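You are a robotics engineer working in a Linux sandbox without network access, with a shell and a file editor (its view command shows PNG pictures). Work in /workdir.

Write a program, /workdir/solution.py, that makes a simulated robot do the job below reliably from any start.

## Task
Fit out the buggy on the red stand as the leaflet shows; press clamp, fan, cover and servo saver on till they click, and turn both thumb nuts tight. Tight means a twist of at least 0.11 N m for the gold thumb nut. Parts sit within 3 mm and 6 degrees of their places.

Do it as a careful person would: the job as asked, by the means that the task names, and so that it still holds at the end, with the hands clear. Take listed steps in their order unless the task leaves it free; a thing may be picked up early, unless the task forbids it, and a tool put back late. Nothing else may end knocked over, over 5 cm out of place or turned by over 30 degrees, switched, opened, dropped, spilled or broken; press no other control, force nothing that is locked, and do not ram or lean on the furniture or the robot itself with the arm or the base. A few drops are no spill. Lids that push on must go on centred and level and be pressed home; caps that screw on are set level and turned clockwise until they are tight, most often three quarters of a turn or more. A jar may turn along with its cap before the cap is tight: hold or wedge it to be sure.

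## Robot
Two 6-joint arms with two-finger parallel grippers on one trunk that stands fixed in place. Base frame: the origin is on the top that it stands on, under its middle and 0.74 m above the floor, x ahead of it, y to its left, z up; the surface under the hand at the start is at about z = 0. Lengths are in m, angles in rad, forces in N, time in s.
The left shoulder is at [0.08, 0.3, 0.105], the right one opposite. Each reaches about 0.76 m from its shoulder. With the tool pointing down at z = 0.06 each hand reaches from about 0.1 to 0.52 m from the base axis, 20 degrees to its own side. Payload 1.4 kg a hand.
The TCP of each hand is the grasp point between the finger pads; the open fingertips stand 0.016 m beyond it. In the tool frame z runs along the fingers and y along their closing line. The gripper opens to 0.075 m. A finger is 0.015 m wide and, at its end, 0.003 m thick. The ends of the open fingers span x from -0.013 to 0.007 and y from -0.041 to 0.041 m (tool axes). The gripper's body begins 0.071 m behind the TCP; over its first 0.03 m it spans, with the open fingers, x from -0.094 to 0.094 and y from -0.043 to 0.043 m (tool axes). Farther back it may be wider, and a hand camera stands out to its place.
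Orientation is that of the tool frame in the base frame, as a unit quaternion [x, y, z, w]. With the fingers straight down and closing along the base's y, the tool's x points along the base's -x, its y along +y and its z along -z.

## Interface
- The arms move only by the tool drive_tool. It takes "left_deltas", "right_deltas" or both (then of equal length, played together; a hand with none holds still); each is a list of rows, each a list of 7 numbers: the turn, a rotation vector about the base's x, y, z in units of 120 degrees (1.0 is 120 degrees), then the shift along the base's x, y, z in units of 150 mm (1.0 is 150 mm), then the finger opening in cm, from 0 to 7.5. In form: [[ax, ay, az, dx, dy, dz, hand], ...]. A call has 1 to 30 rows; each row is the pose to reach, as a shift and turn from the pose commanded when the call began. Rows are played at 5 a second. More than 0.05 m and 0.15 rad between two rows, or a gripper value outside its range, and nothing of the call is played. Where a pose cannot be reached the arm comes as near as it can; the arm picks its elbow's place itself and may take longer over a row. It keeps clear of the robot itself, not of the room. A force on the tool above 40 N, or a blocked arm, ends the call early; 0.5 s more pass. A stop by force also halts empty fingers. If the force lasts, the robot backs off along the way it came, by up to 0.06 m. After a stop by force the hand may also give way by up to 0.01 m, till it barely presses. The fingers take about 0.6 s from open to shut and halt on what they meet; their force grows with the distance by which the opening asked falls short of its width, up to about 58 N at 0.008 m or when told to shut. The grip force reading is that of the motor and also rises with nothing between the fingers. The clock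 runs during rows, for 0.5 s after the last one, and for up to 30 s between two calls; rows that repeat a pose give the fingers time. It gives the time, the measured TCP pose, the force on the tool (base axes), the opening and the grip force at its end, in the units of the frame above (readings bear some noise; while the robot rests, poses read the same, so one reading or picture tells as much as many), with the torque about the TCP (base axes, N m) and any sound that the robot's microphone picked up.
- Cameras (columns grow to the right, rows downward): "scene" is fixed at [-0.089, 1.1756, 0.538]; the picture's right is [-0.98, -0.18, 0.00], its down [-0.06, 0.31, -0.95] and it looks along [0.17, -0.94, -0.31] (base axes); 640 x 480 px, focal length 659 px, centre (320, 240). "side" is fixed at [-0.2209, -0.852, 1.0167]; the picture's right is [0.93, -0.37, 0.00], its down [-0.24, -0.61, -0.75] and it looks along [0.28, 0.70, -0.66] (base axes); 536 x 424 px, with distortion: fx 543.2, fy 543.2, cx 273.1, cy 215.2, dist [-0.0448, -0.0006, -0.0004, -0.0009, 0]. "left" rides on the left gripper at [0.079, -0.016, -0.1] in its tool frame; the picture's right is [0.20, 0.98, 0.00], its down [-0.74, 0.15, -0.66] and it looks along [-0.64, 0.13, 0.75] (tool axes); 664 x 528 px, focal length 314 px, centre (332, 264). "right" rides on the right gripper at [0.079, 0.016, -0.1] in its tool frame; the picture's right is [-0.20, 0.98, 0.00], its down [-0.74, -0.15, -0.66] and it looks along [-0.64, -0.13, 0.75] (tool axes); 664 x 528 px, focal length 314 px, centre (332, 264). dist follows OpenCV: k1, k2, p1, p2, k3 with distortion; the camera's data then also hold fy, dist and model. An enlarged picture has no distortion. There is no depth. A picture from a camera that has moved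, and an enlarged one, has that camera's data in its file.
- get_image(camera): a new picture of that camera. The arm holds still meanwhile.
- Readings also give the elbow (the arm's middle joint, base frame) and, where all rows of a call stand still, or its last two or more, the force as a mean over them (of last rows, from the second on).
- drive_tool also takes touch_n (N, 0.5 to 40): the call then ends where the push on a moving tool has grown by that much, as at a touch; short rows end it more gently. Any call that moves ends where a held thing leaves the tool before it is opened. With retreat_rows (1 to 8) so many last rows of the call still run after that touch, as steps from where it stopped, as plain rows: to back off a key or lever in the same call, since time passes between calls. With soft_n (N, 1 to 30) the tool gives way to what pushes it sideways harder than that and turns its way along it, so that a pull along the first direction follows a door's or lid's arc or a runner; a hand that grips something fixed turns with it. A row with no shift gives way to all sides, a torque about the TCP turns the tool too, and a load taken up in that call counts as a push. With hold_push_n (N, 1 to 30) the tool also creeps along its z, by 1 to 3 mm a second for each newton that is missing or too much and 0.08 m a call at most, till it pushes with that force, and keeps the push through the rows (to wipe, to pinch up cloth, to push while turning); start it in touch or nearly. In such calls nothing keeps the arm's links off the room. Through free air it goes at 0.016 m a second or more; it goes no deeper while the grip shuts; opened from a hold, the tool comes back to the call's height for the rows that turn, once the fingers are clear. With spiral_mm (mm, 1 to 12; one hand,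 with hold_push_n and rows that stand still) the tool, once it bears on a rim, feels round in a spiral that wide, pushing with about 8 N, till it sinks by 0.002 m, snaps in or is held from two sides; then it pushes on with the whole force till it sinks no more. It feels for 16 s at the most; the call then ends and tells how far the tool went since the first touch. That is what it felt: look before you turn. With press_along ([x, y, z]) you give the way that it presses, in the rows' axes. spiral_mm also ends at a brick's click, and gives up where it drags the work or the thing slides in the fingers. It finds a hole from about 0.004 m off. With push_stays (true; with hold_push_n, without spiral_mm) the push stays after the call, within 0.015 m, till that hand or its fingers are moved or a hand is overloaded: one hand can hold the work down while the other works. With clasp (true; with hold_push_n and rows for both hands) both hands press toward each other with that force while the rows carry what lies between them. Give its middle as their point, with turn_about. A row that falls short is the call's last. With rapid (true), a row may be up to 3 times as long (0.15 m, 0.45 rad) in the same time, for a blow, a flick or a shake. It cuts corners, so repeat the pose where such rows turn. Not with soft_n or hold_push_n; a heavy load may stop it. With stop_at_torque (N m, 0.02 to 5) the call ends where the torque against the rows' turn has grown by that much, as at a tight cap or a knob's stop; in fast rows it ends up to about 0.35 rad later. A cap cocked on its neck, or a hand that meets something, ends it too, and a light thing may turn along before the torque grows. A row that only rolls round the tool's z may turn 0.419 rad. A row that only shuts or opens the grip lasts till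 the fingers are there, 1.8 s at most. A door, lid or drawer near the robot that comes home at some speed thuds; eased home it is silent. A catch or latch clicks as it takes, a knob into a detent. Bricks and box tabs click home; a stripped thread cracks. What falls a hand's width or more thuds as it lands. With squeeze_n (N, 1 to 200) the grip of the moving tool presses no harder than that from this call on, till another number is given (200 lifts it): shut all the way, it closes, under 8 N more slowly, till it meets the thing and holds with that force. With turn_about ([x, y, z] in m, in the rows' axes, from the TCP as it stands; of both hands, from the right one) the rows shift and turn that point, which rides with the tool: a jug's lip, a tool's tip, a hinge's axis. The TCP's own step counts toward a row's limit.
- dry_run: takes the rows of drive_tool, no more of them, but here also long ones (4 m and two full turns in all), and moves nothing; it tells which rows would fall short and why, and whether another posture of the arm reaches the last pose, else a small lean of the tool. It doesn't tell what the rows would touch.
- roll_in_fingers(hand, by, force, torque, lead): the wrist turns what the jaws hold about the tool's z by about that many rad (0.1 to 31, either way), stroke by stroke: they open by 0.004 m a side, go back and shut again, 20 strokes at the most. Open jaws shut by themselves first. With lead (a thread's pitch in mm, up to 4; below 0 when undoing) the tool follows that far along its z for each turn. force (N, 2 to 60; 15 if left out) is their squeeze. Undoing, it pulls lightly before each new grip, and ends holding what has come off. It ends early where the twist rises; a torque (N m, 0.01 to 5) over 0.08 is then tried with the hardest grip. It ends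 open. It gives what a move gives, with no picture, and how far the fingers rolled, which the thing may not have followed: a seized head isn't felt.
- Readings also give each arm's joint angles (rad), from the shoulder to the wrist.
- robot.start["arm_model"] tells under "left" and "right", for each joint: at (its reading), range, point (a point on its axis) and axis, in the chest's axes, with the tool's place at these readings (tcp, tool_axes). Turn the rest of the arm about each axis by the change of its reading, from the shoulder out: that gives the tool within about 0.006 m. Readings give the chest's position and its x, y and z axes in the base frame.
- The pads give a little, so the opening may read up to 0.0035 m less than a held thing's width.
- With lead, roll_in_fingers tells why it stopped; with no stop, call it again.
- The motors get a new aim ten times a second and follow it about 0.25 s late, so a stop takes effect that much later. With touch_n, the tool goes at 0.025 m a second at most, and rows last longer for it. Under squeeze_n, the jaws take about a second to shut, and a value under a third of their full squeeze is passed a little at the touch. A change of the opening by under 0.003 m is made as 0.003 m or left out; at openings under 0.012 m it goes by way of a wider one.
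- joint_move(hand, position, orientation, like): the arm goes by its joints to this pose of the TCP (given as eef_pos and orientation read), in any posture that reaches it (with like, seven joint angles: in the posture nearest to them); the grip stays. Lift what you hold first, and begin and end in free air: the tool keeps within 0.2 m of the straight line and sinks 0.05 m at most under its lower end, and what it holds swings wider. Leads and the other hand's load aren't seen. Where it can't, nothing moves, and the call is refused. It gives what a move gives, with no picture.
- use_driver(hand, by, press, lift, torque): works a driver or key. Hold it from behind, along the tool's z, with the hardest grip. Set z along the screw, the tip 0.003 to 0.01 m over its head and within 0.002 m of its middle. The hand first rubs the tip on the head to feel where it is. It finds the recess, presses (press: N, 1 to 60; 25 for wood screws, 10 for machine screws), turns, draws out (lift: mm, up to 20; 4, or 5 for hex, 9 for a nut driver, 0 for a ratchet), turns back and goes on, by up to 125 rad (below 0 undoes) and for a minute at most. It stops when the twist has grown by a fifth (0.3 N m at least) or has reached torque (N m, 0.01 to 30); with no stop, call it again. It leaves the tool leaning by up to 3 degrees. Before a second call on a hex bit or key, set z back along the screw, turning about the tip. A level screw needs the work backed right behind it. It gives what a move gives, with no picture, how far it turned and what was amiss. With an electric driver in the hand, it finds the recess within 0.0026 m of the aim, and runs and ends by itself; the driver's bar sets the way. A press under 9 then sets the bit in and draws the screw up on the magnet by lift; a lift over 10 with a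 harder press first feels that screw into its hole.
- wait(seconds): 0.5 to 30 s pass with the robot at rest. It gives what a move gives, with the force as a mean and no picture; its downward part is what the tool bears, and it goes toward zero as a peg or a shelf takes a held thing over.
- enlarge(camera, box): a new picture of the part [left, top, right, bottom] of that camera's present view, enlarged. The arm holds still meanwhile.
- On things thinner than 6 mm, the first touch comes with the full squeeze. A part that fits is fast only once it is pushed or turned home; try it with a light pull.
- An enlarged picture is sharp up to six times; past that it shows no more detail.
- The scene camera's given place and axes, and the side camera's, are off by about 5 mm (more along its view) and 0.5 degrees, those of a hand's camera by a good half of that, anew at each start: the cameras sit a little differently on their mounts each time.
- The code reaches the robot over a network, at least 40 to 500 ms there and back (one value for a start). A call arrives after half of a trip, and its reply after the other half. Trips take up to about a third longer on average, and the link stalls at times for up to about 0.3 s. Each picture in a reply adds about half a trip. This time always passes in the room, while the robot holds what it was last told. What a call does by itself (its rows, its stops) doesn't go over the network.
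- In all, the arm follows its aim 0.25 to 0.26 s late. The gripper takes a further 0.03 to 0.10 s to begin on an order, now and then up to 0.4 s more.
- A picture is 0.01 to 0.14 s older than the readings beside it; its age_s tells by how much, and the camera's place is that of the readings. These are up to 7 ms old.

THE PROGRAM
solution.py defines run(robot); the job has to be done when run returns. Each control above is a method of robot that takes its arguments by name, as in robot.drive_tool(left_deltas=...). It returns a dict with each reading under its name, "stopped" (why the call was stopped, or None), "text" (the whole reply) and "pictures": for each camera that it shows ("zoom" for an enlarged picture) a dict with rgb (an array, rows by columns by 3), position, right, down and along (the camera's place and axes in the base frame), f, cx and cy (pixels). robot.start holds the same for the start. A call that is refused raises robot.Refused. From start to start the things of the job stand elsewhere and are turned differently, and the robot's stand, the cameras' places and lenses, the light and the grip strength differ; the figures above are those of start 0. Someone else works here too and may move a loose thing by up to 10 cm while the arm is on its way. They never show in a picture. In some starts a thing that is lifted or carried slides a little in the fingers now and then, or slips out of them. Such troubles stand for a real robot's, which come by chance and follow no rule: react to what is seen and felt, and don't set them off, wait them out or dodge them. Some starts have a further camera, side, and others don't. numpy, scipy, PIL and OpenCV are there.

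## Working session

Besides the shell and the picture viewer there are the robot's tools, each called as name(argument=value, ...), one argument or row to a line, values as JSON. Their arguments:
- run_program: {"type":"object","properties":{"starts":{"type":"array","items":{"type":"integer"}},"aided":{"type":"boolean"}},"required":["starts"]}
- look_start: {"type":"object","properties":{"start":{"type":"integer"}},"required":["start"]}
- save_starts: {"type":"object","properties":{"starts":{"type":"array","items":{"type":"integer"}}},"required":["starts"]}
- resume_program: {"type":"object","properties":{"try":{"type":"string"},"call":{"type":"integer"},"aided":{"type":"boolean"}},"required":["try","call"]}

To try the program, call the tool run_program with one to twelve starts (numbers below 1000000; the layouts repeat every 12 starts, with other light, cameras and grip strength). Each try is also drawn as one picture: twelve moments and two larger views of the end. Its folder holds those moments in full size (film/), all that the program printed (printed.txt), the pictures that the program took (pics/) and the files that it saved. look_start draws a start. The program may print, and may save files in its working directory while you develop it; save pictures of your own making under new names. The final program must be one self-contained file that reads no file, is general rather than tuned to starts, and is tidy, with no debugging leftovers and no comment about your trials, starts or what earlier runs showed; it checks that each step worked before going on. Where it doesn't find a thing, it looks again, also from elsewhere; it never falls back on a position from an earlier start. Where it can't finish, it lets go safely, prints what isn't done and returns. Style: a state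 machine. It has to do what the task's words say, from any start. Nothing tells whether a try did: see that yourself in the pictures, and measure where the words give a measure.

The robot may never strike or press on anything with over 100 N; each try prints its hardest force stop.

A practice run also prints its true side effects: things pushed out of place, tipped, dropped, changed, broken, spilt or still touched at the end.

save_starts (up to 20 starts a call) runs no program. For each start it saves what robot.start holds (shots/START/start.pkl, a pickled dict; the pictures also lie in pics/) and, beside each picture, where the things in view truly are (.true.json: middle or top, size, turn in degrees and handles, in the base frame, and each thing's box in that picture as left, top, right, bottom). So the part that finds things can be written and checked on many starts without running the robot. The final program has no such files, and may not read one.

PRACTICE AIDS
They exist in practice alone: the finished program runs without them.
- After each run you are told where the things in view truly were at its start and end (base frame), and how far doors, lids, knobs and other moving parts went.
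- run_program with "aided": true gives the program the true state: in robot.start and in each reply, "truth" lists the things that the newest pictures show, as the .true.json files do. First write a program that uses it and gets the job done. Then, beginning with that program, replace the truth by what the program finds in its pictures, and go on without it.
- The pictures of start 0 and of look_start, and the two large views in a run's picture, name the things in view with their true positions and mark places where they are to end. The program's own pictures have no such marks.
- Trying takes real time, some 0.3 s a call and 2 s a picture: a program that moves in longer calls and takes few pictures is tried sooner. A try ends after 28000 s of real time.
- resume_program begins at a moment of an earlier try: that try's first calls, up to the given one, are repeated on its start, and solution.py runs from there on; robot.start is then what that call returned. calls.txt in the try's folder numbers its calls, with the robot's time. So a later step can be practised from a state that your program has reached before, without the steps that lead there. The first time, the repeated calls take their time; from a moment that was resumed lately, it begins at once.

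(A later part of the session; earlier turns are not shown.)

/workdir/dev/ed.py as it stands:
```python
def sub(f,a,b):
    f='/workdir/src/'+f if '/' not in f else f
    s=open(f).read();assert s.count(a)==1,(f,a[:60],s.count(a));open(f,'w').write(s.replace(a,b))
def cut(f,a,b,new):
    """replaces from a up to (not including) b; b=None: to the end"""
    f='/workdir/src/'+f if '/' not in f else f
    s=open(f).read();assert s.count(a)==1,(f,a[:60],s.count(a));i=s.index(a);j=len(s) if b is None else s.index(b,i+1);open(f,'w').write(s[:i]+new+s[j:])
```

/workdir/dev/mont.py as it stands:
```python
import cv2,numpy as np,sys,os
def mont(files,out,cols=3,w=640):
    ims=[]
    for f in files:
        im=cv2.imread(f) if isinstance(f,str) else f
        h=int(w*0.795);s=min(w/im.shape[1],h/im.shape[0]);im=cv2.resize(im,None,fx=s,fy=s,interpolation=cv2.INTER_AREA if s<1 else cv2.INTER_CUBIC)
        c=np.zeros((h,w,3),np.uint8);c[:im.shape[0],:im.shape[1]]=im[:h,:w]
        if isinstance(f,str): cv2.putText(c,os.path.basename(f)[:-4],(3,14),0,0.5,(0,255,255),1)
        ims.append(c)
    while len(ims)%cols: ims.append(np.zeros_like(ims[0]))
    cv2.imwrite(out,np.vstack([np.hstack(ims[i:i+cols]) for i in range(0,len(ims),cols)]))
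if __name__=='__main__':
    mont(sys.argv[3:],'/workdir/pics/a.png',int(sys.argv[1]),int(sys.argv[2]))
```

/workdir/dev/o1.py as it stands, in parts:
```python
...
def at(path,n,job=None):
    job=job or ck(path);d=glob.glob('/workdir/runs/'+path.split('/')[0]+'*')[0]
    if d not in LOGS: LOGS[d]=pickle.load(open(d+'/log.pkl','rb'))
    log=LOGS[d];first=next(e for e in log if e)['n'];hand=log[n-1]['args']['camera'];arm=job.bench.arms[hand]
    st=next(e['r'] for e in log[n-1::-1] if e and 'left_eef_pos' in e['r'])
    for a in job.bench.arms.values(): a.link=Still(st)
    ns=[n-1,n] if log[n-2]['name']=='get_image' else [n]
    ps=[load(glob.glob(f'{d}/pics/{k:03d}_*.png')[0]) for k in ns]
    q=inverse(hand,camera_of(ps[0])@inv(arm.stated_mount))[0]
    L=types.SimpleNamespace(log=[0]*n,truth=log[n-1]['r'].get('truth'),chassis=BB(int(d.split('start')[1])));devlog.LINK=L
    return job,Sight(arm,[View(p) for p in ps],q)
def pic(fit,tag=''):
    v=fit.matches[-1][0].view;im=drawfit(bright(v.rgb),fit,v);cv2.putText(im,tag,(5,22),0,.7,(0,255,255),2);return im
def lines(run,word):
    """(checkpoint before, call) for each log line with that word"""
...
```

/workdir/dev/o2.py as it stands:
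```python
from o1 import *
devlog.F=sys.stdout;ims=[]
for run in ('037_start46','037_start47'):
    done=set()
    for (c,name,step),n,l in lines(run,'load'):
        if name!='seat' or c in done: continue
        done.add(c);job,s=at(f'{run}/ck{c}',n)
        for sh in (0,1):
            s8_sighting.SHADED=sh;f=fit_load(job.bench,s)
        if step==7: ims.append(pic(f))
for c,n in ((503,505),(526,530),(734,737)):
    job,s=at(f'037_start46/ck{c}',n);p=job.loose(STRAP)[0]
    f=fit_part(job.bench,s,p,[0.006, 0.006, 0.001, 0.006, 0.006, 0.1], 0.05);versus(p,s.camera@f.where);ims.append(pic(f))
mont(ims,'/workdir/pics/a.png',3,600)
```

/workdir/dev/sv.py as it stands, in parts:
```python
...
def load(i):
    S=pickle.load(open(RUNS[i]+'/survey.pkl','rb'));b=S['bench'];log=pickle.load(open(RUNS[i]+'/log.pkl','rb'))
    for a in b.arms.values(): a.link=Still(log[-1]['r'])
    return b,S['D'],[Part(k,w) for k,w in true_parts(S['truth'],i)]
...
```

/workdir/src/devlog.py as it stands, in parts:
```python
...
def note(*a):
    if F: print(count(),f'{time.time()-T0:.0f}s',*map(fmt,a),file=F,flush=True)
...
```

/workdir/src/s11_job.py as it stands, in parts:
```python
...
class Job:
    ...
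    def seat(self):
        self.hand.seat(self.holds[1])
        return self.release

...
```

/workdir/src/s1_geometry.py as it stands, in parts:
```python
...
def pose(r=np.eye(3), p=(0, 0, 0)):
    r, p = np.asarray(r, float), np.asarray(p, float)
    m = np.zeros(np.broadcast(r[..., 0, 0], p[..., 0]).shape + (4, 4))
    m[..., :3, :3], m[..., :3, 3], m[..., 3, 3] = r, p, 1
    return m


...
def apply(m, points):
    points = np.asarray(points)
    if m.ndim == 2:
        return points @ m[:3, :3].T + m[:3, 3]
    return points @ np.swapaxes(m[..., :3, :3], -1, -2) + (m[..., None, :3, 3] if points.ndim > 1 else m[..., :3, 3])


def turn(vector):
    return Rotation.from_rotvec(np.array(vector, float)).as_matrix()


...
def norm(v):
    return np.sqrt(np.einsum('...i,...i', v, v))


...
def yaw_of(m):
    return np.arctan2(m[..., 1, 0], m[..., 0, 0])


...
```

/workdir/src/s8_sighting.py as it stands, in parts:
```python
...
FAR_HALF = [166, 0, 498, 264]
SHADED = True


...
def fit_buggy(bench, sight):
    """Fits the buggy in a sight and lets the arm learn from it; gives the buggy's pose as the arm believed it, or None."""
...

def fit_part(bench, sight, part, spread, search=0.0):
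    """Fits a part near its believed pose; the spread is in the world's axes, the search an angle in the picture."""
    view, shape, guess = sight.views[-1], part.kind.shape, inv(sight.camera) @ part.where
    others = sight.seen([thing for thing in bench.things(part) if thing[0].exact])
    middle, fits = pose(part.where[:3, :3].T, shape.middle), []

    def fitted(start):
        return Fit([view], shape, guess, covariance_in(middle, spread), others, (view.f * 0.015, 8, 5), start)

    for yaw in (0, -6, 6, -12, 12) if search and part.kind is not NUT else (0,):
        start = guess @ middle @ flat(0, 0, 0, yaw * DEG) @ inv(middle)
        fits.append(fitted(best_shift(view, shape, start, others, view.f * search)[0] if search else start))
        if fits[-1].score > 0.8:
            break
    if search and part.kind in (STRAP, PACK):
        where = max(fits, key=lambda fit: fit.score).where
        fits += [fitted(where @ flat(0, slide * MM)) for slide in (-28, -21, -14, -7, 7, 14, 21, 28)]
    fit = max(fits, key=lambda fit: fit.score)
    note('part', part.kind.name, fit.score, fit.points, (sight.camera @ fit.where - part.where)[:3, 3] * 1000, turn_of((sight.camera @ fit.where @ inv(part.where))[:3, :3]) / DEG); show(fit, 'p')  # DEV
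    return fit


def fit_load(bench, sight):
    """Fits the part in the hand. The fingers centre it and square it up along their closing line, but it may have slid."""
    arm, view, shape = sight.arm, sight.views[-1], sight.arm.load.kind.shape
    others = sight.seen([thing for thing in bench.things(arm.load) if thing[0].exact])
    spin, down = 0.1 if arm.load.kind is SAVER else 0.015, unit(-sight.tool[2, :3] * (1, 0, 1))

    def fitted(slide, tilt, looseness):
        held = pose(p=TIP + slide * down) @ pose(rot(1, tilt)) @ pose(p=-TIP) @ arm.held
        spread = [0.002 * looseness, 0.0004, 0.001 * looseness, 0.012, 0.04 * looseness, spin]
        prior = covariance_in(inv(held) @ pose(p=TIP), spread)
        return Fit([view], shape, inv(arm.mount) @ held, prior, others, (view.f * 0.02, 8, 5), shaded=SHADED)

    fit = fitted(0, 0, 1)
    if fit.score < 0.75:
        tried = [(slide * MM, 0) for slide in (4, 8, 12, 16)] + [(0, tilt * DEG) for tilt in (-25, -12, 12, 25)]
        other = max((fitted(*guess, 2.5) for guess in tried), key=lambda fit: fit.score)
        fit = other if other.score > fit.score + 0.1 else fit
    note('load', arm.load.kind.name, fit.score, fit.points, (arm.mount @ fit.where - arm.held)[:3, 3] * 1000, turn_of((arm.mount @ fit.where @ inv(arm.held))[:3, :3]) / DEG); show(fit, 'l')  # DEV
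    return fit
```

```bash
cd /workdir && ls runs/037_start46/pics | wc -l; ls runs/037_start46/pics | grep png | tr '\n' ' ' | cut -c1-1500; python - <<'E'
import pickle
log=pickle.load(open('/workdir/runs/037_start46/log.pkl','rb'))
print([(e['n'],e['name'][0]) for e in log if e['name'] in('get_image','enlarge')][:150])
E
cat runs/037_start46/pics/166_zoom.json | cut -c1-600
```

```text
414
000_left.png 000_right.png 000_scene.png 000_side.png 004_left.png 007_left.png 008_zoom.png 012_left.png 013_zoom.png 016_left.png 017_zoom.png 020_left.png 021_zoom.png 023_left.png 025_zoom.png 029_right.png 030_zoom.png 033_right.png 034_zoom.png 037_right.png 038_zoom.png 041_right.png 042_zoom.png 045_right.png 046_zoom.png 049_right.png 050_zoom.png 053_right.png 057_left.png 060_left.png 062_left.png 066_right.png 070_left.png 073_left.png 075_left.png 079_left.png 083_right.png 087_left.png 090_right.png 093_right.png 095_right.png 099_left.png 101_left.png 104_left.png 105_zoom.png 111_right.png 112_zoom.png 114_right.png 115_zoom.png 117_right.png 118_zoom.png 122_left.png 123_zoom.png 125_left.png 126_zoom.png 129_left.png 130_zoom.png 132_left.png 133_zoom.png 136_left.png 137_zoom.png 139_left.png 140_zoom.png 143_left.png 144_zoom.png 147_left.png 150_left.png 152_left.png 154_left.png 155_zoom.png 158_left.png 159_zoom.png 161_left.png 162_zoom.png 165_left.png 166_zoom.png 168_left.png 169_zoom.png 173_right.png 176_left.png 180_right.png 183_left.png 184_zoom.png 187_left.png 188_zoom.png 190_left.png 191_zoom.png 194_left.png 195_zoom.png 197_left.png 198_zoom.png 201_left.png 203_left.png 205_left.png 207_left.png 208_zoom.png 211_left.png 212_zoom.png 214_left.png 215_zoom.png 217_left.png 218_zoom.png 224_right.png 226_right.png 229_left.png 233_left.png 234_zoom.png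 236_left.png 237_zoom.png 239_left.png 240_zoom.png 243_left.png 244_zoom.png 246_left.p
[(3, 'g'), (5, 'g'), (6, 'e'), (9, 'g'), (10, 'e'), (12, 'g'), (13, 'e'), (15, 'g'), (16, 'e'), (18, 'g'), (19, 'e'), (22, 'g'), (23, 'e'), (25, 'g'), (26, 'e'), (28, 'g'), (29, 'e'), (31, 'g'), (32, 'e'), (34, 'g'), (35, 'e'), (37, 'g'), (38, 'e'), (40, 'g'), (43, 'g'), (45, 'g'), (47, 'g'), (50, 'g'), (53, 'g'), (55, 'g'), (57, 'g'), (60, 'g'), (63, 'g'), (66, 'g'), (69, 'g'), (71, 'g'), (73, 'g'), (76, 'g'), (78, 'g'), (80, 'g'), (81, 'e'), (86, 'g'), (87, 'e'), (89, 'g'), (90, 'e'), (92, 'g'), (93, 'e'), (96, 'g'), (97, 'e'), (99, 'g'), (100, 'e'), (102, 'g'), (103, 'e'), (105, 'g'), (106, 'e'), (108, 'g'), (109, 'e'), (111, 'g'), (112, 'e'), (114, 'g'), (115, 'e'), (118, 'g'), (120, 'g'), (122, 'g'), (124, 'g'), (125, 'e'), (127, 'g'), (128, 'e'), (130, 'g'), (131, 'e'), (133, 'g'), (134, 'e'), (136, 'g'), (137, 'e'), (140, 'g'), (143, 'g'), (146, 'g'), (149, 'g'), (150, 'e'), (152, 'g'), (153, 'e'), (155, 'g'), (156, 'e'), (158, 'g'), (159, 'e'), (161, 'g'), (162, 'e'), (164, 'g'), (166, 'g'), (168, 'g'), (170, 'g'), (171, 'e'), (173, 'g'), (174, 'e'), (176, 'g'), (177, 'e'), (179, 'g'), (180, 'e'), (185, 'g'), (187, 'g'), (190, 'g'), (193, 'g'), (194, 'e'), (196, 'g'), (197, 'e'), (199, 'g'), (200, 'e'), (202, 'g'), (203, 'e'), (205, 'g'), (206, 'e'), (208, 'g'), (209, 'e'), (212, 'g'), (213, 'e'), (217, 'e'), (228, 'e'), (230, 'g'), (231, 'e'), (238, 'g'), (239, 'e'), (242, 'e'), (252, 'e'), (265, 'e'), (274, 'e'), (286, 'e'), (293, 'e'), (295, 'g'), (296, 'e'), (316, 'g'), (317, 'e'), (333, 'g'), (334, 'e'), (350, 'g'), (351, 'e'), (354, 'e'), (364, 'e'), (373, 'e'), (382, 'e'), (384, 'g'), (385, 'e'), (400, 'g'), (401, 'e'), (405, 'e'), (418, 'e'), (420, 'g'), (421, 'e'),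 (442, 'g'), (443, 'e'), (446, 'e')]
{"position": [0.2532, 0.3774, 0.1179], "right": [0.9802, 0.1979, -0.01], "down": [0.0138, -0.0181, 0.9998], "along": [0.1976, -0.9801, -0.0206], "f": 408.6, "cx": 338.3, "cy": 343.8, "age_s": 0.1}
```

```bash
cd /workdir/dev && python - <<'E'
from ed import *
sub('/workdir/dev/o1.py',"    ps=[load(glob.glob(f'{d}/pics/{k:03d}_*.png')[0]) for k in ns]\n","""    fs=sorted((f for f in glob.glob(d+'/pics/*.png') if '/000_' not in f),key=lambda f:int(f.split('/')[-1].split('_')[0]))
    cs=[e['n'] for e in log if e and e['name'] in('get_image','enlarge')];fs=dict(zip(cs[::-1],fs[::-1]))
    ps=[load(fs[k]) for k in ns]
""")
E
python o2.py | cut -c1-130
```

```text
228 1s load motor 0.86 526 [0.09 -0.07 0.41] [0 -0.26 -0.15]
228 1s load motor 0.9 527 [0.08 -0.07 0.41] [-0.01 -0.26 -0.15]
293 2s load clamp 0.89 344 [-1.02 -0.1 -0.52] [0.08 0.13 0.41]
293 2s load clamp 0.89 344 [-1.04 -0.08 -0.5] [0.09 0.13 0.39]
382 3s load speed controller 0.7 719 [0.79 0.29 -0.27] [-0.32 -1.17 -0.22]
382 3s load speed controller 0.75 720 [1.98 0.27 -1.57] [-0.2 -0.32 -0.1]
418 4s load fan 0.98 327 [-0.92 0.28 0.39] [0.07 -0.39 0.44]
418 4s load fan 0.98 326 [-0.92 0.28 0.4] [0.07 -0.39 0.44]
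455 4s load receiver 0.95 742 [0.33 0.03 -0.28] [0.3 1.45 0.1]
455 4s load receiver 0.95 730 [0.34 0.04 -0.29] [0.28 1.45 0.07]
481 5s load cover 0.91 630 [-0.4 0.04 -1.38] [0.11 -0.53 -0.1]
481 5s load cover 0.93 628 [-0.52 0.01 -1.26] [0.12 -0.9 -0.06]
608 5s load servo 0.96 333 [0.36 0.27 0.15] [-0.22 0.45 -0.01]
608 5s load servo 0.97 334 [0.36 0.27 0.15] [-0.22 0.45 -0.01]
659 6s load servo saver 0.65 314 [-0.6 -0.28 0.08] [-0.08 -0.58 0.62]
659 6s load servo saver 0.81 315 [-0.39 -0.01 -0.14] [-0.2 -0.37 -0.24]
712 7s load pack 0.91 652 [0.49 1.16 -0.14] [1.01 0.24 -0.13]
712 7s load pack 0.92 653 [0.51 1.18 -0.16] [0.96 0.25 -0.13]
748 7s load strap 0.9 346 [-0.22 0.07 0.23] [-0.11 -0.19 0.34]
748 7s load strap 0.94 347 [-0.24 0.07 0.24] [-0.15 -0.21 0.35]
150 7s load motor 0.8 587 [-1.31 0.01 0.67] [0.13 -1.58 1.34]
150 7s load motor 0.84 587 [-1.29 0.02 0.59] [0.12 -1.63 1.34]
215 8s load clamp 0.92 342 [1.03 -0.13 -0.6] [-0.17 -0.02 0.54]
215 8s load clamp 0.92 336 [1.02 -0.12 -0.59] [-0.17 -0.02 0.53]
423 8s load speed controller 0.91 714 [-0.71 0.38 -0.46] [-0.55 0.13 -0.28]
423 9s load speed controller 0.93 713 [-0.71 0.37 -0.48] [-0.54 0.1 -0.27]
480 9s load fan 0.92 324 [-0.59 0.2 1.35] [0.16 0.03 0.06]
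480 9s load fan 0.93 325 [-0.58 0.17 1.32] [0.23 -0.04 0.06]
515 10s load receiver 0.96 815 [1.16 -0.04 -0.85] [0.37 0.86 0.42]
515 10s load receiver 0.96 815 [1.16 -0.04 -0.85] [0.37 0.86 0.42]
560 10s load cover 0.77 693 [-0.31 -0.03 -0.46] [0.05 0.78 0.05]
560 10s load cover 0.92 698 [-0.24 -0.06 -0.54] [0.04 0.77 0.07]
616 11s load servo 0.94 347 [-0.12 0.13 -0.84] [-0.06 0.07 -0.05]
616 11s load servo 0.95 347 [-0.12 0.12 -0.84] [-0.04 0.07 -0.06]
647 12s load servo saver 0.52 280 [-0.77 -0.15 -0.49] [-0.18 0.67 1.35]
647 12s load servo saver 0.77 285 [-0.93 -0.11 -0.12] [-0.17 0.71 1.3]
790 12s load servo saver 0.66 260 [-1.27 -0.25 0.37] [-0.2 1.29 6.7]
790 12s load servo saver 0.87 265 [-1.11 -0.07 0.2] [-0.05 1.44 8.9]
834 13s load pack 0.88 748 [-0.74 1.16 0.08] [1.28 -0.33 -0.11]
834 13s load pack 0.9 716 [-0.79 1.09 0.15] [1.41 -0.4 -0.21]
505 14s part strap 0.98 628 [20.4 -0.64 -0.93] [0.03 0.02 -0.25]
505 14s    truth strap at [-79.0 -271.0 7.0] yaw 91.0 tilt 0 | error [1.73 -1.16 -0.93] 0.18
530 15s part strap 0.96 473 [-16.3 -6.0 -0.37] [-0 0.12 -0.21]
530 15s    truth strap at [-318.0 -165.0 7.0] yaw -80.0 tilt 0 | error [2.3 -1.11 -0.37] -0.41
737 16s part strap 0.97 630 [-15.7 -3.6 0.02] [0.02 0.1 0.21]
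737 16s    truth strap at [-319.0 -162.0 7.0] yaw -80.0 tilt 0 | error [1.7 -2.7 0.02] 0.23
```

```bash
cd /workdir/dev && python - <<'E'
from ed import *
f='s8_sighting.py'
sub(f,"shaded=SHADED)","shaded=True)")
sub(f,"SHADED = True\n","")
sub(f,"def fit_load(bench, sight):",'''def fit_placed(bench, sight, part, seat):
    """Fits a part that has been let go on its seat. It may also lie on the rim, with one side or with all."""
    kind, size, fits = part.kind, part.kind.shape.high - part.kind.shape.low, []
    tilts = [turn(sign * np.cross(axis, Z) * kind.rim / (size @ axis)) for axis in (X, Y) for sign in (-1, 1)
             if size @ axis > 2.5 * kind.rim and (kind is not MOTOR or axis[0])]
    for off in [np.eye(4), pose(p=Z * kind.rim * (0.55 if kind is NUT else 1))] + [pose(tilt, Z * kind.rim / 2) for tilt in tilts]:
        part.where = seat @ off
        fits.append(fit_part(bench, sight, part, [0.002] * 3 + [0.03] * 3))
        if fits[0].score > 0.93:
            break
    fit = max(fits, key=lambda fit: fit.score + 0.03 * (fit is fits[0]))
    part.where = sight.camera @ fit.where
    return fit


def is_home(kind, where, seat):
    """Whether a part lies flat on its seat."""
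    off, (low, high) = inv(seat) @ where, (kind.shape.low * (1, kind is not MOTOR, 0), kind.shape.high * (1, kind is not MOTOR, 0))
    heights = apply(off, list(itertools.product(*zip(low, high))))[:, 2]
    note('home?', heights.max() * 1000, np.ptp(heights) * 1000, off[:2, 3] * 1000, yaw_of(off) / DEG)  # DEV
    return (max(heights.max(), np.ptp(heights)) < np.clip(0.6 * kind.rim, 0.0024, 0.0036) and norm(off[:2, 3]) < 0.004
            and (kind is NUT or abs(yaw_of(off)) < 6 * DEG))


def fit_load(bench, sight):''')
E
cat > o3.py <<'E'
from o1 import *
ims=[]
for run in ('037_start46','037_start47'):
    L=lines(run,'CHECKPOINT');P=lines(run,'part')
    for (c,name,step),n,l in P:
        nxt=[x for x in L if x[1]==n+1 and x[0][1]=='choose']
        if name!='seat' or not nxt: continue
        devlog.F=None;job,s=at(f'{run}/ck{n+1}',n);p=job.part;fit_buggy(job.bench,s)
        sc=[]
        import s8_sighting as S
        f=fit_placed(job.bench,s,p,p.seat);devlog.F=sys.stdout
        print(p.kind.name,round(f.score,2),f.points,is_home(p.kind,p.where,p.seat))
        if f.score<.9: ims.append(pic(f))
mont(ims,'/workdir/pics/a.png',3,600)
E
python o3.py | paste - - | cut -c1-130
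```

```text
239 2s home? 0.13 0.47 [-0.56 -1.46] 0	motor 0.69 435 True
351 2s home? 3.9 2.14 [0.28 -0.1] -0.45	clamp 0.93 432 False
401 3s home? -0.29 0.73 [0.09 -0.37] -0.1	speed controller 0.94 701 True
443 3s home? -0.11 0.89 [0.36 -0.76] 0.68	fan 0.98 218 True
470 4s home? -1.06 0.27 [-0.09 -0.35] 0.09	receiver 0.97 604 True
502 5s home? 0.82 0.64 [-0.12 -0.58] 0.08	cover 0.81 458 True
623 5s home? -0.55 0.42 [-0.53 -0.4] -0.01	servo 0.98 314 True
678 6s home? -0.26 0.41 [-0.22 0.37] 0.98	servo saver 0.98 244 True
733 7s home? 3.1 5.3 [-0.65 -0.48] -0.29	pack 0.88 437 False
162 7s home? -0.86 1.66 [1.92 -0.86] 0.44	motor 0.79 394 True
234 8s home? 0.25 0.41 [-0.14 0.18] 0.46	clamp 0.98 388 True
443 9s home? -0.55 0.59 [-0.37 -0.17] 0.14	speed controller 0.94 694 True
501 10s home? -0.59 0.19 [0.5 -0.37] 0.1	fan 0.94 171 True
532 11s home? -0.84 0.72 [0.5 0.7] 0.36	receiver 0.94 572 True
585 12s home? 0.68 1.44 [0.23 -0.49] -0.01	cover 0.66 427 True
634 12s home? -0.32 0.52 [-0.49 -0.17] 0.06	servo 0.96 317 True
819 13s home? 0.23 0.07 [0.07 -0.84] -5.2	servo saver 0.98 248 True
```

View /workdir/pics/a.png

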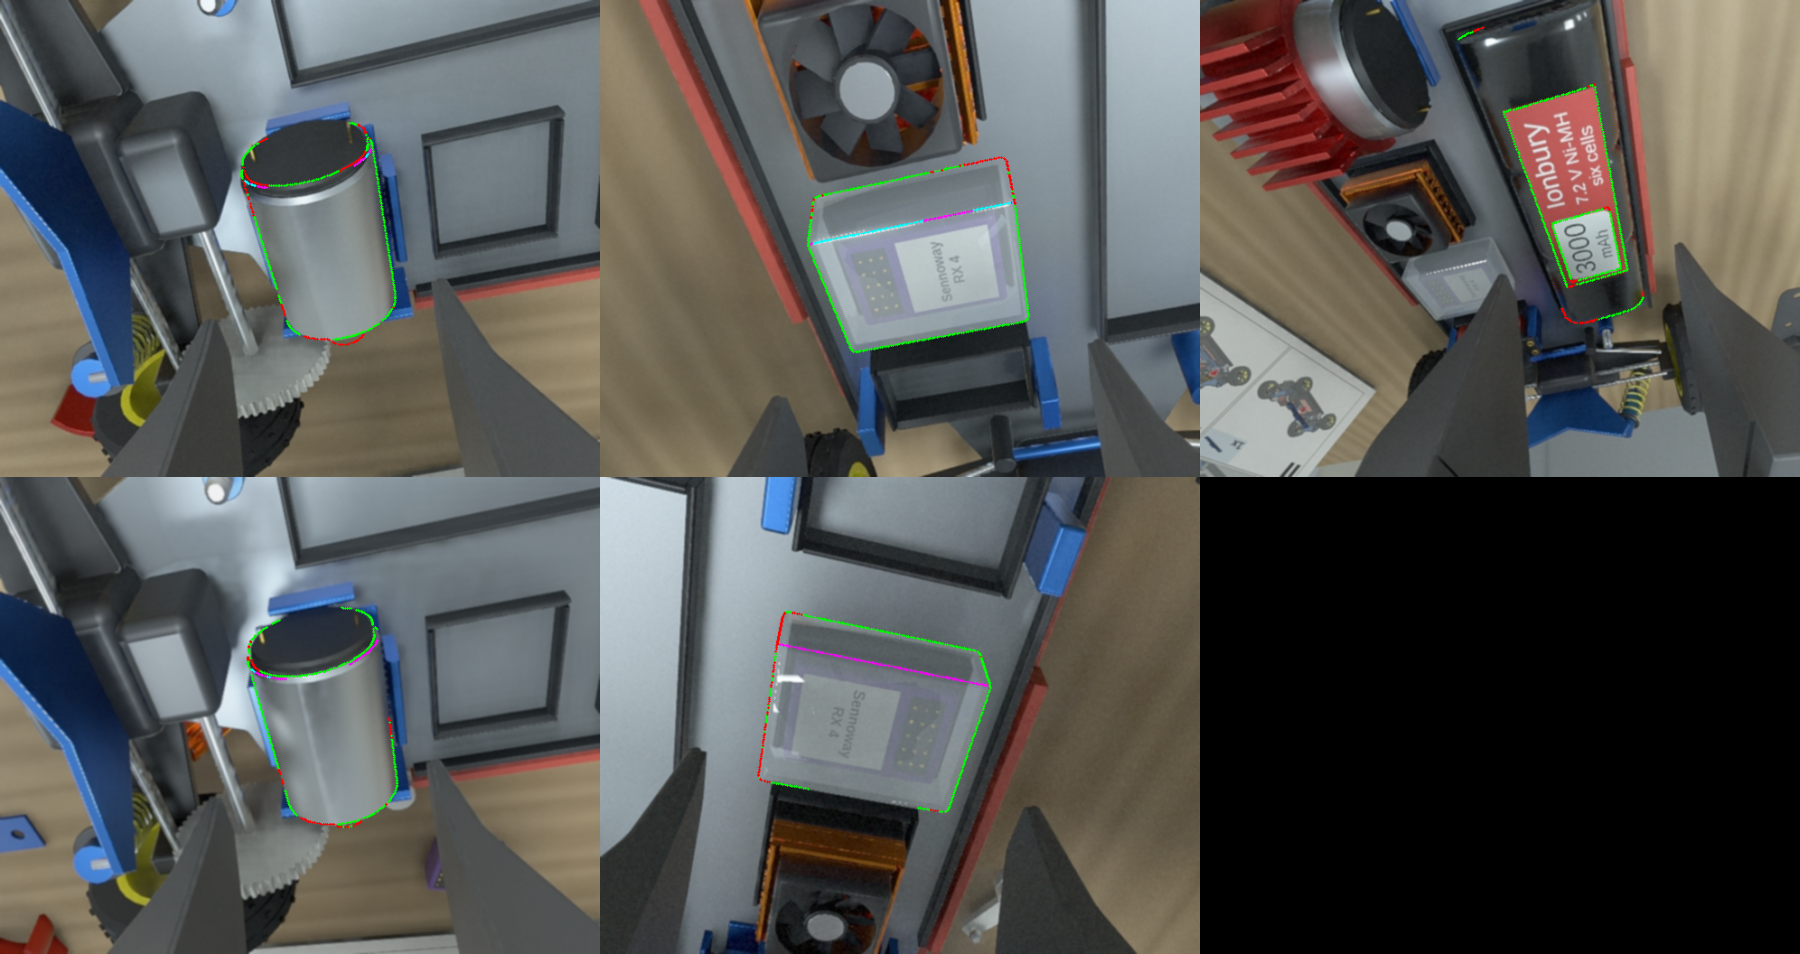

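```bash
cd /workdir/dev && python - <<'E'
from ed import *
f='s8_sighting.py'
sub(f,"def fit_part(bench, sight, part, spread, search=0.0):","def fit_part(bench, sight, part, spread, search=0.0, shaded=False):")
sub(f,"(view.f * 0.015, 8, 5), start)","(view.f * 0.015, 8, 5), start, shaded)")
cut(f,"def fit_placed(","def fit_load(",'''def fit_placed(bench, sight, part, seat):
    """Fits a part that has been let go on its seat. It may also lie on the rim, with one side or with all."""
    kind, fits = part.kind, []
    rises = [pose(turn(np.cross(side, Z) * kind.rim / (2 * side @ side)), Z * kind.rim / 2) for side in sides(kind)]
    for off in [np.eye(4), pose(p=Z * (kind.drop if kind is NUT else kind.rim))] + rises:
        part.where = seat @ off
        fits.append(fit_part(bench, sight, part, [0.002] * 3 + [0.02] * 3, 0.03 * bool(fits), True))
        if fits[0].score > 0.93:
            break
    fit = max(fits, key=lambda fit: fit.score + 0.03 * (fit is fits[0]))
    part.where = sight.camera @ fit.where
    return fit


def sides(kind):
    """The middles of those sides of a part that can get caught on a rim."""
    axes = {MOTOR: [X], PACK: [Y], STRAP: [Y], SAVER: [], NUT: []}.get(kind, [X, Y])
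    return [sign * axis * (kind.shape.high - kind.shape.low) / 2 for axis in axes for sign in (-1, 1)]


def is_home(kind, where, seat):
    """Whether a part lies flat on its seat."""
    off = inv(seat) @ where
    heights = apply(off, [*sides(kind), np.zeros(3)])[:, 2]
    note('home?', heights.max() * 1000, np.ptp(heights) * 1000, off[:2, 3] * 1000, yaw_of(off) / DEG)  # DEV
    return (max(heights.max(), np.ptp(heights)) < np.clip(0.6 * kind.rim, 0.0024, 0.0036) and norm(off[:2, 3]) < 0.0045
            and (kind is NUT or abs(yaw_of(off)) < 6 * DEG))


''')
E
python o3.py | paste - - | cut -c1-130
```

```text
239 4s home? 4.7 6.8 [-2.96 -1.4] -0.12	motor 0.94 444 False
351 5s home? 3.8 1.98 [0.31 -0.09] -0.46	clamp 0.92 435 False
401 6s home? -0.4 0.53 [0.1 -0.34] -0.12	speed controller 0.96 698 True
443 7s home? -0.6 0.36 [0.37 -0.59] 0.54	fan 0.97 220 True
470 8s home? -1.14 0.17 [-0.06 -0.36] 0.05	receiver 0.97 611 True
502 11s home? 0.72 0.49 [-0.12 -0.57] 0.13	cover 0.88 458 True
623 12s home? -0.64 0.33 [-0.47 -0.61] 0	servo 0.97 318 True
678 13s home? -0.62 0 [-0.21 0.31] 0.89	servo saver 0.98 246 True
733 15s home? 1.66 1.69 [-3.2 -1.03] -0.21	pack 0.97 417 True
162 18s home? -1.03 1.59 [1.89 -0.85] 0.42	motor 0.87 392 True
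234 19s home? 0.21 0.31 [-0.13 0.19] 0.44	clamp 0.98 387 True
443 19s home? -0.64 0.35 [-0.33 -0.18] 0.07	speed controller 0.96 715 True
501 20s home? -0.65 0.09 [0.51 -0.35] 0.1	fan 0.94 171 True
532 20s home? -0.75 0.19 [0.22 0.25] 0.16	receiver 0.96 564 True
585 25s home? 0.32 0.57 [0.16 -0.62] 0.24	cover 0.86 442 True
634 25s home? -0.34 0.36 [-0.52 -0.47] 0.14	servo 0.97 318 True
819 26s home? 0.08 0 [0.06 -0.77] -0.92	servo saver 0.67 244 True
```

```bash
cd /workdir && ls && wc -l src/*.py
```

```text
bak
dev
pics
runs
shots
solution.py
src
start0
    17 src/devlog.py
    31 src/devtruth.py
   272 src/s10_finder.py
   229 src/s11_job.py
   181 src/s1_geometry.py
   190 src/s2_shapes.py
   223 src/s3_models.py
   349 src/s4_vision.py
   166 src/s5_planning.py
   278 src/s6_arm.py
   524 src/s7_grasps.py
   157 src/s8_sighting.py
   304 src/s9_handling.py
  2921 total
```

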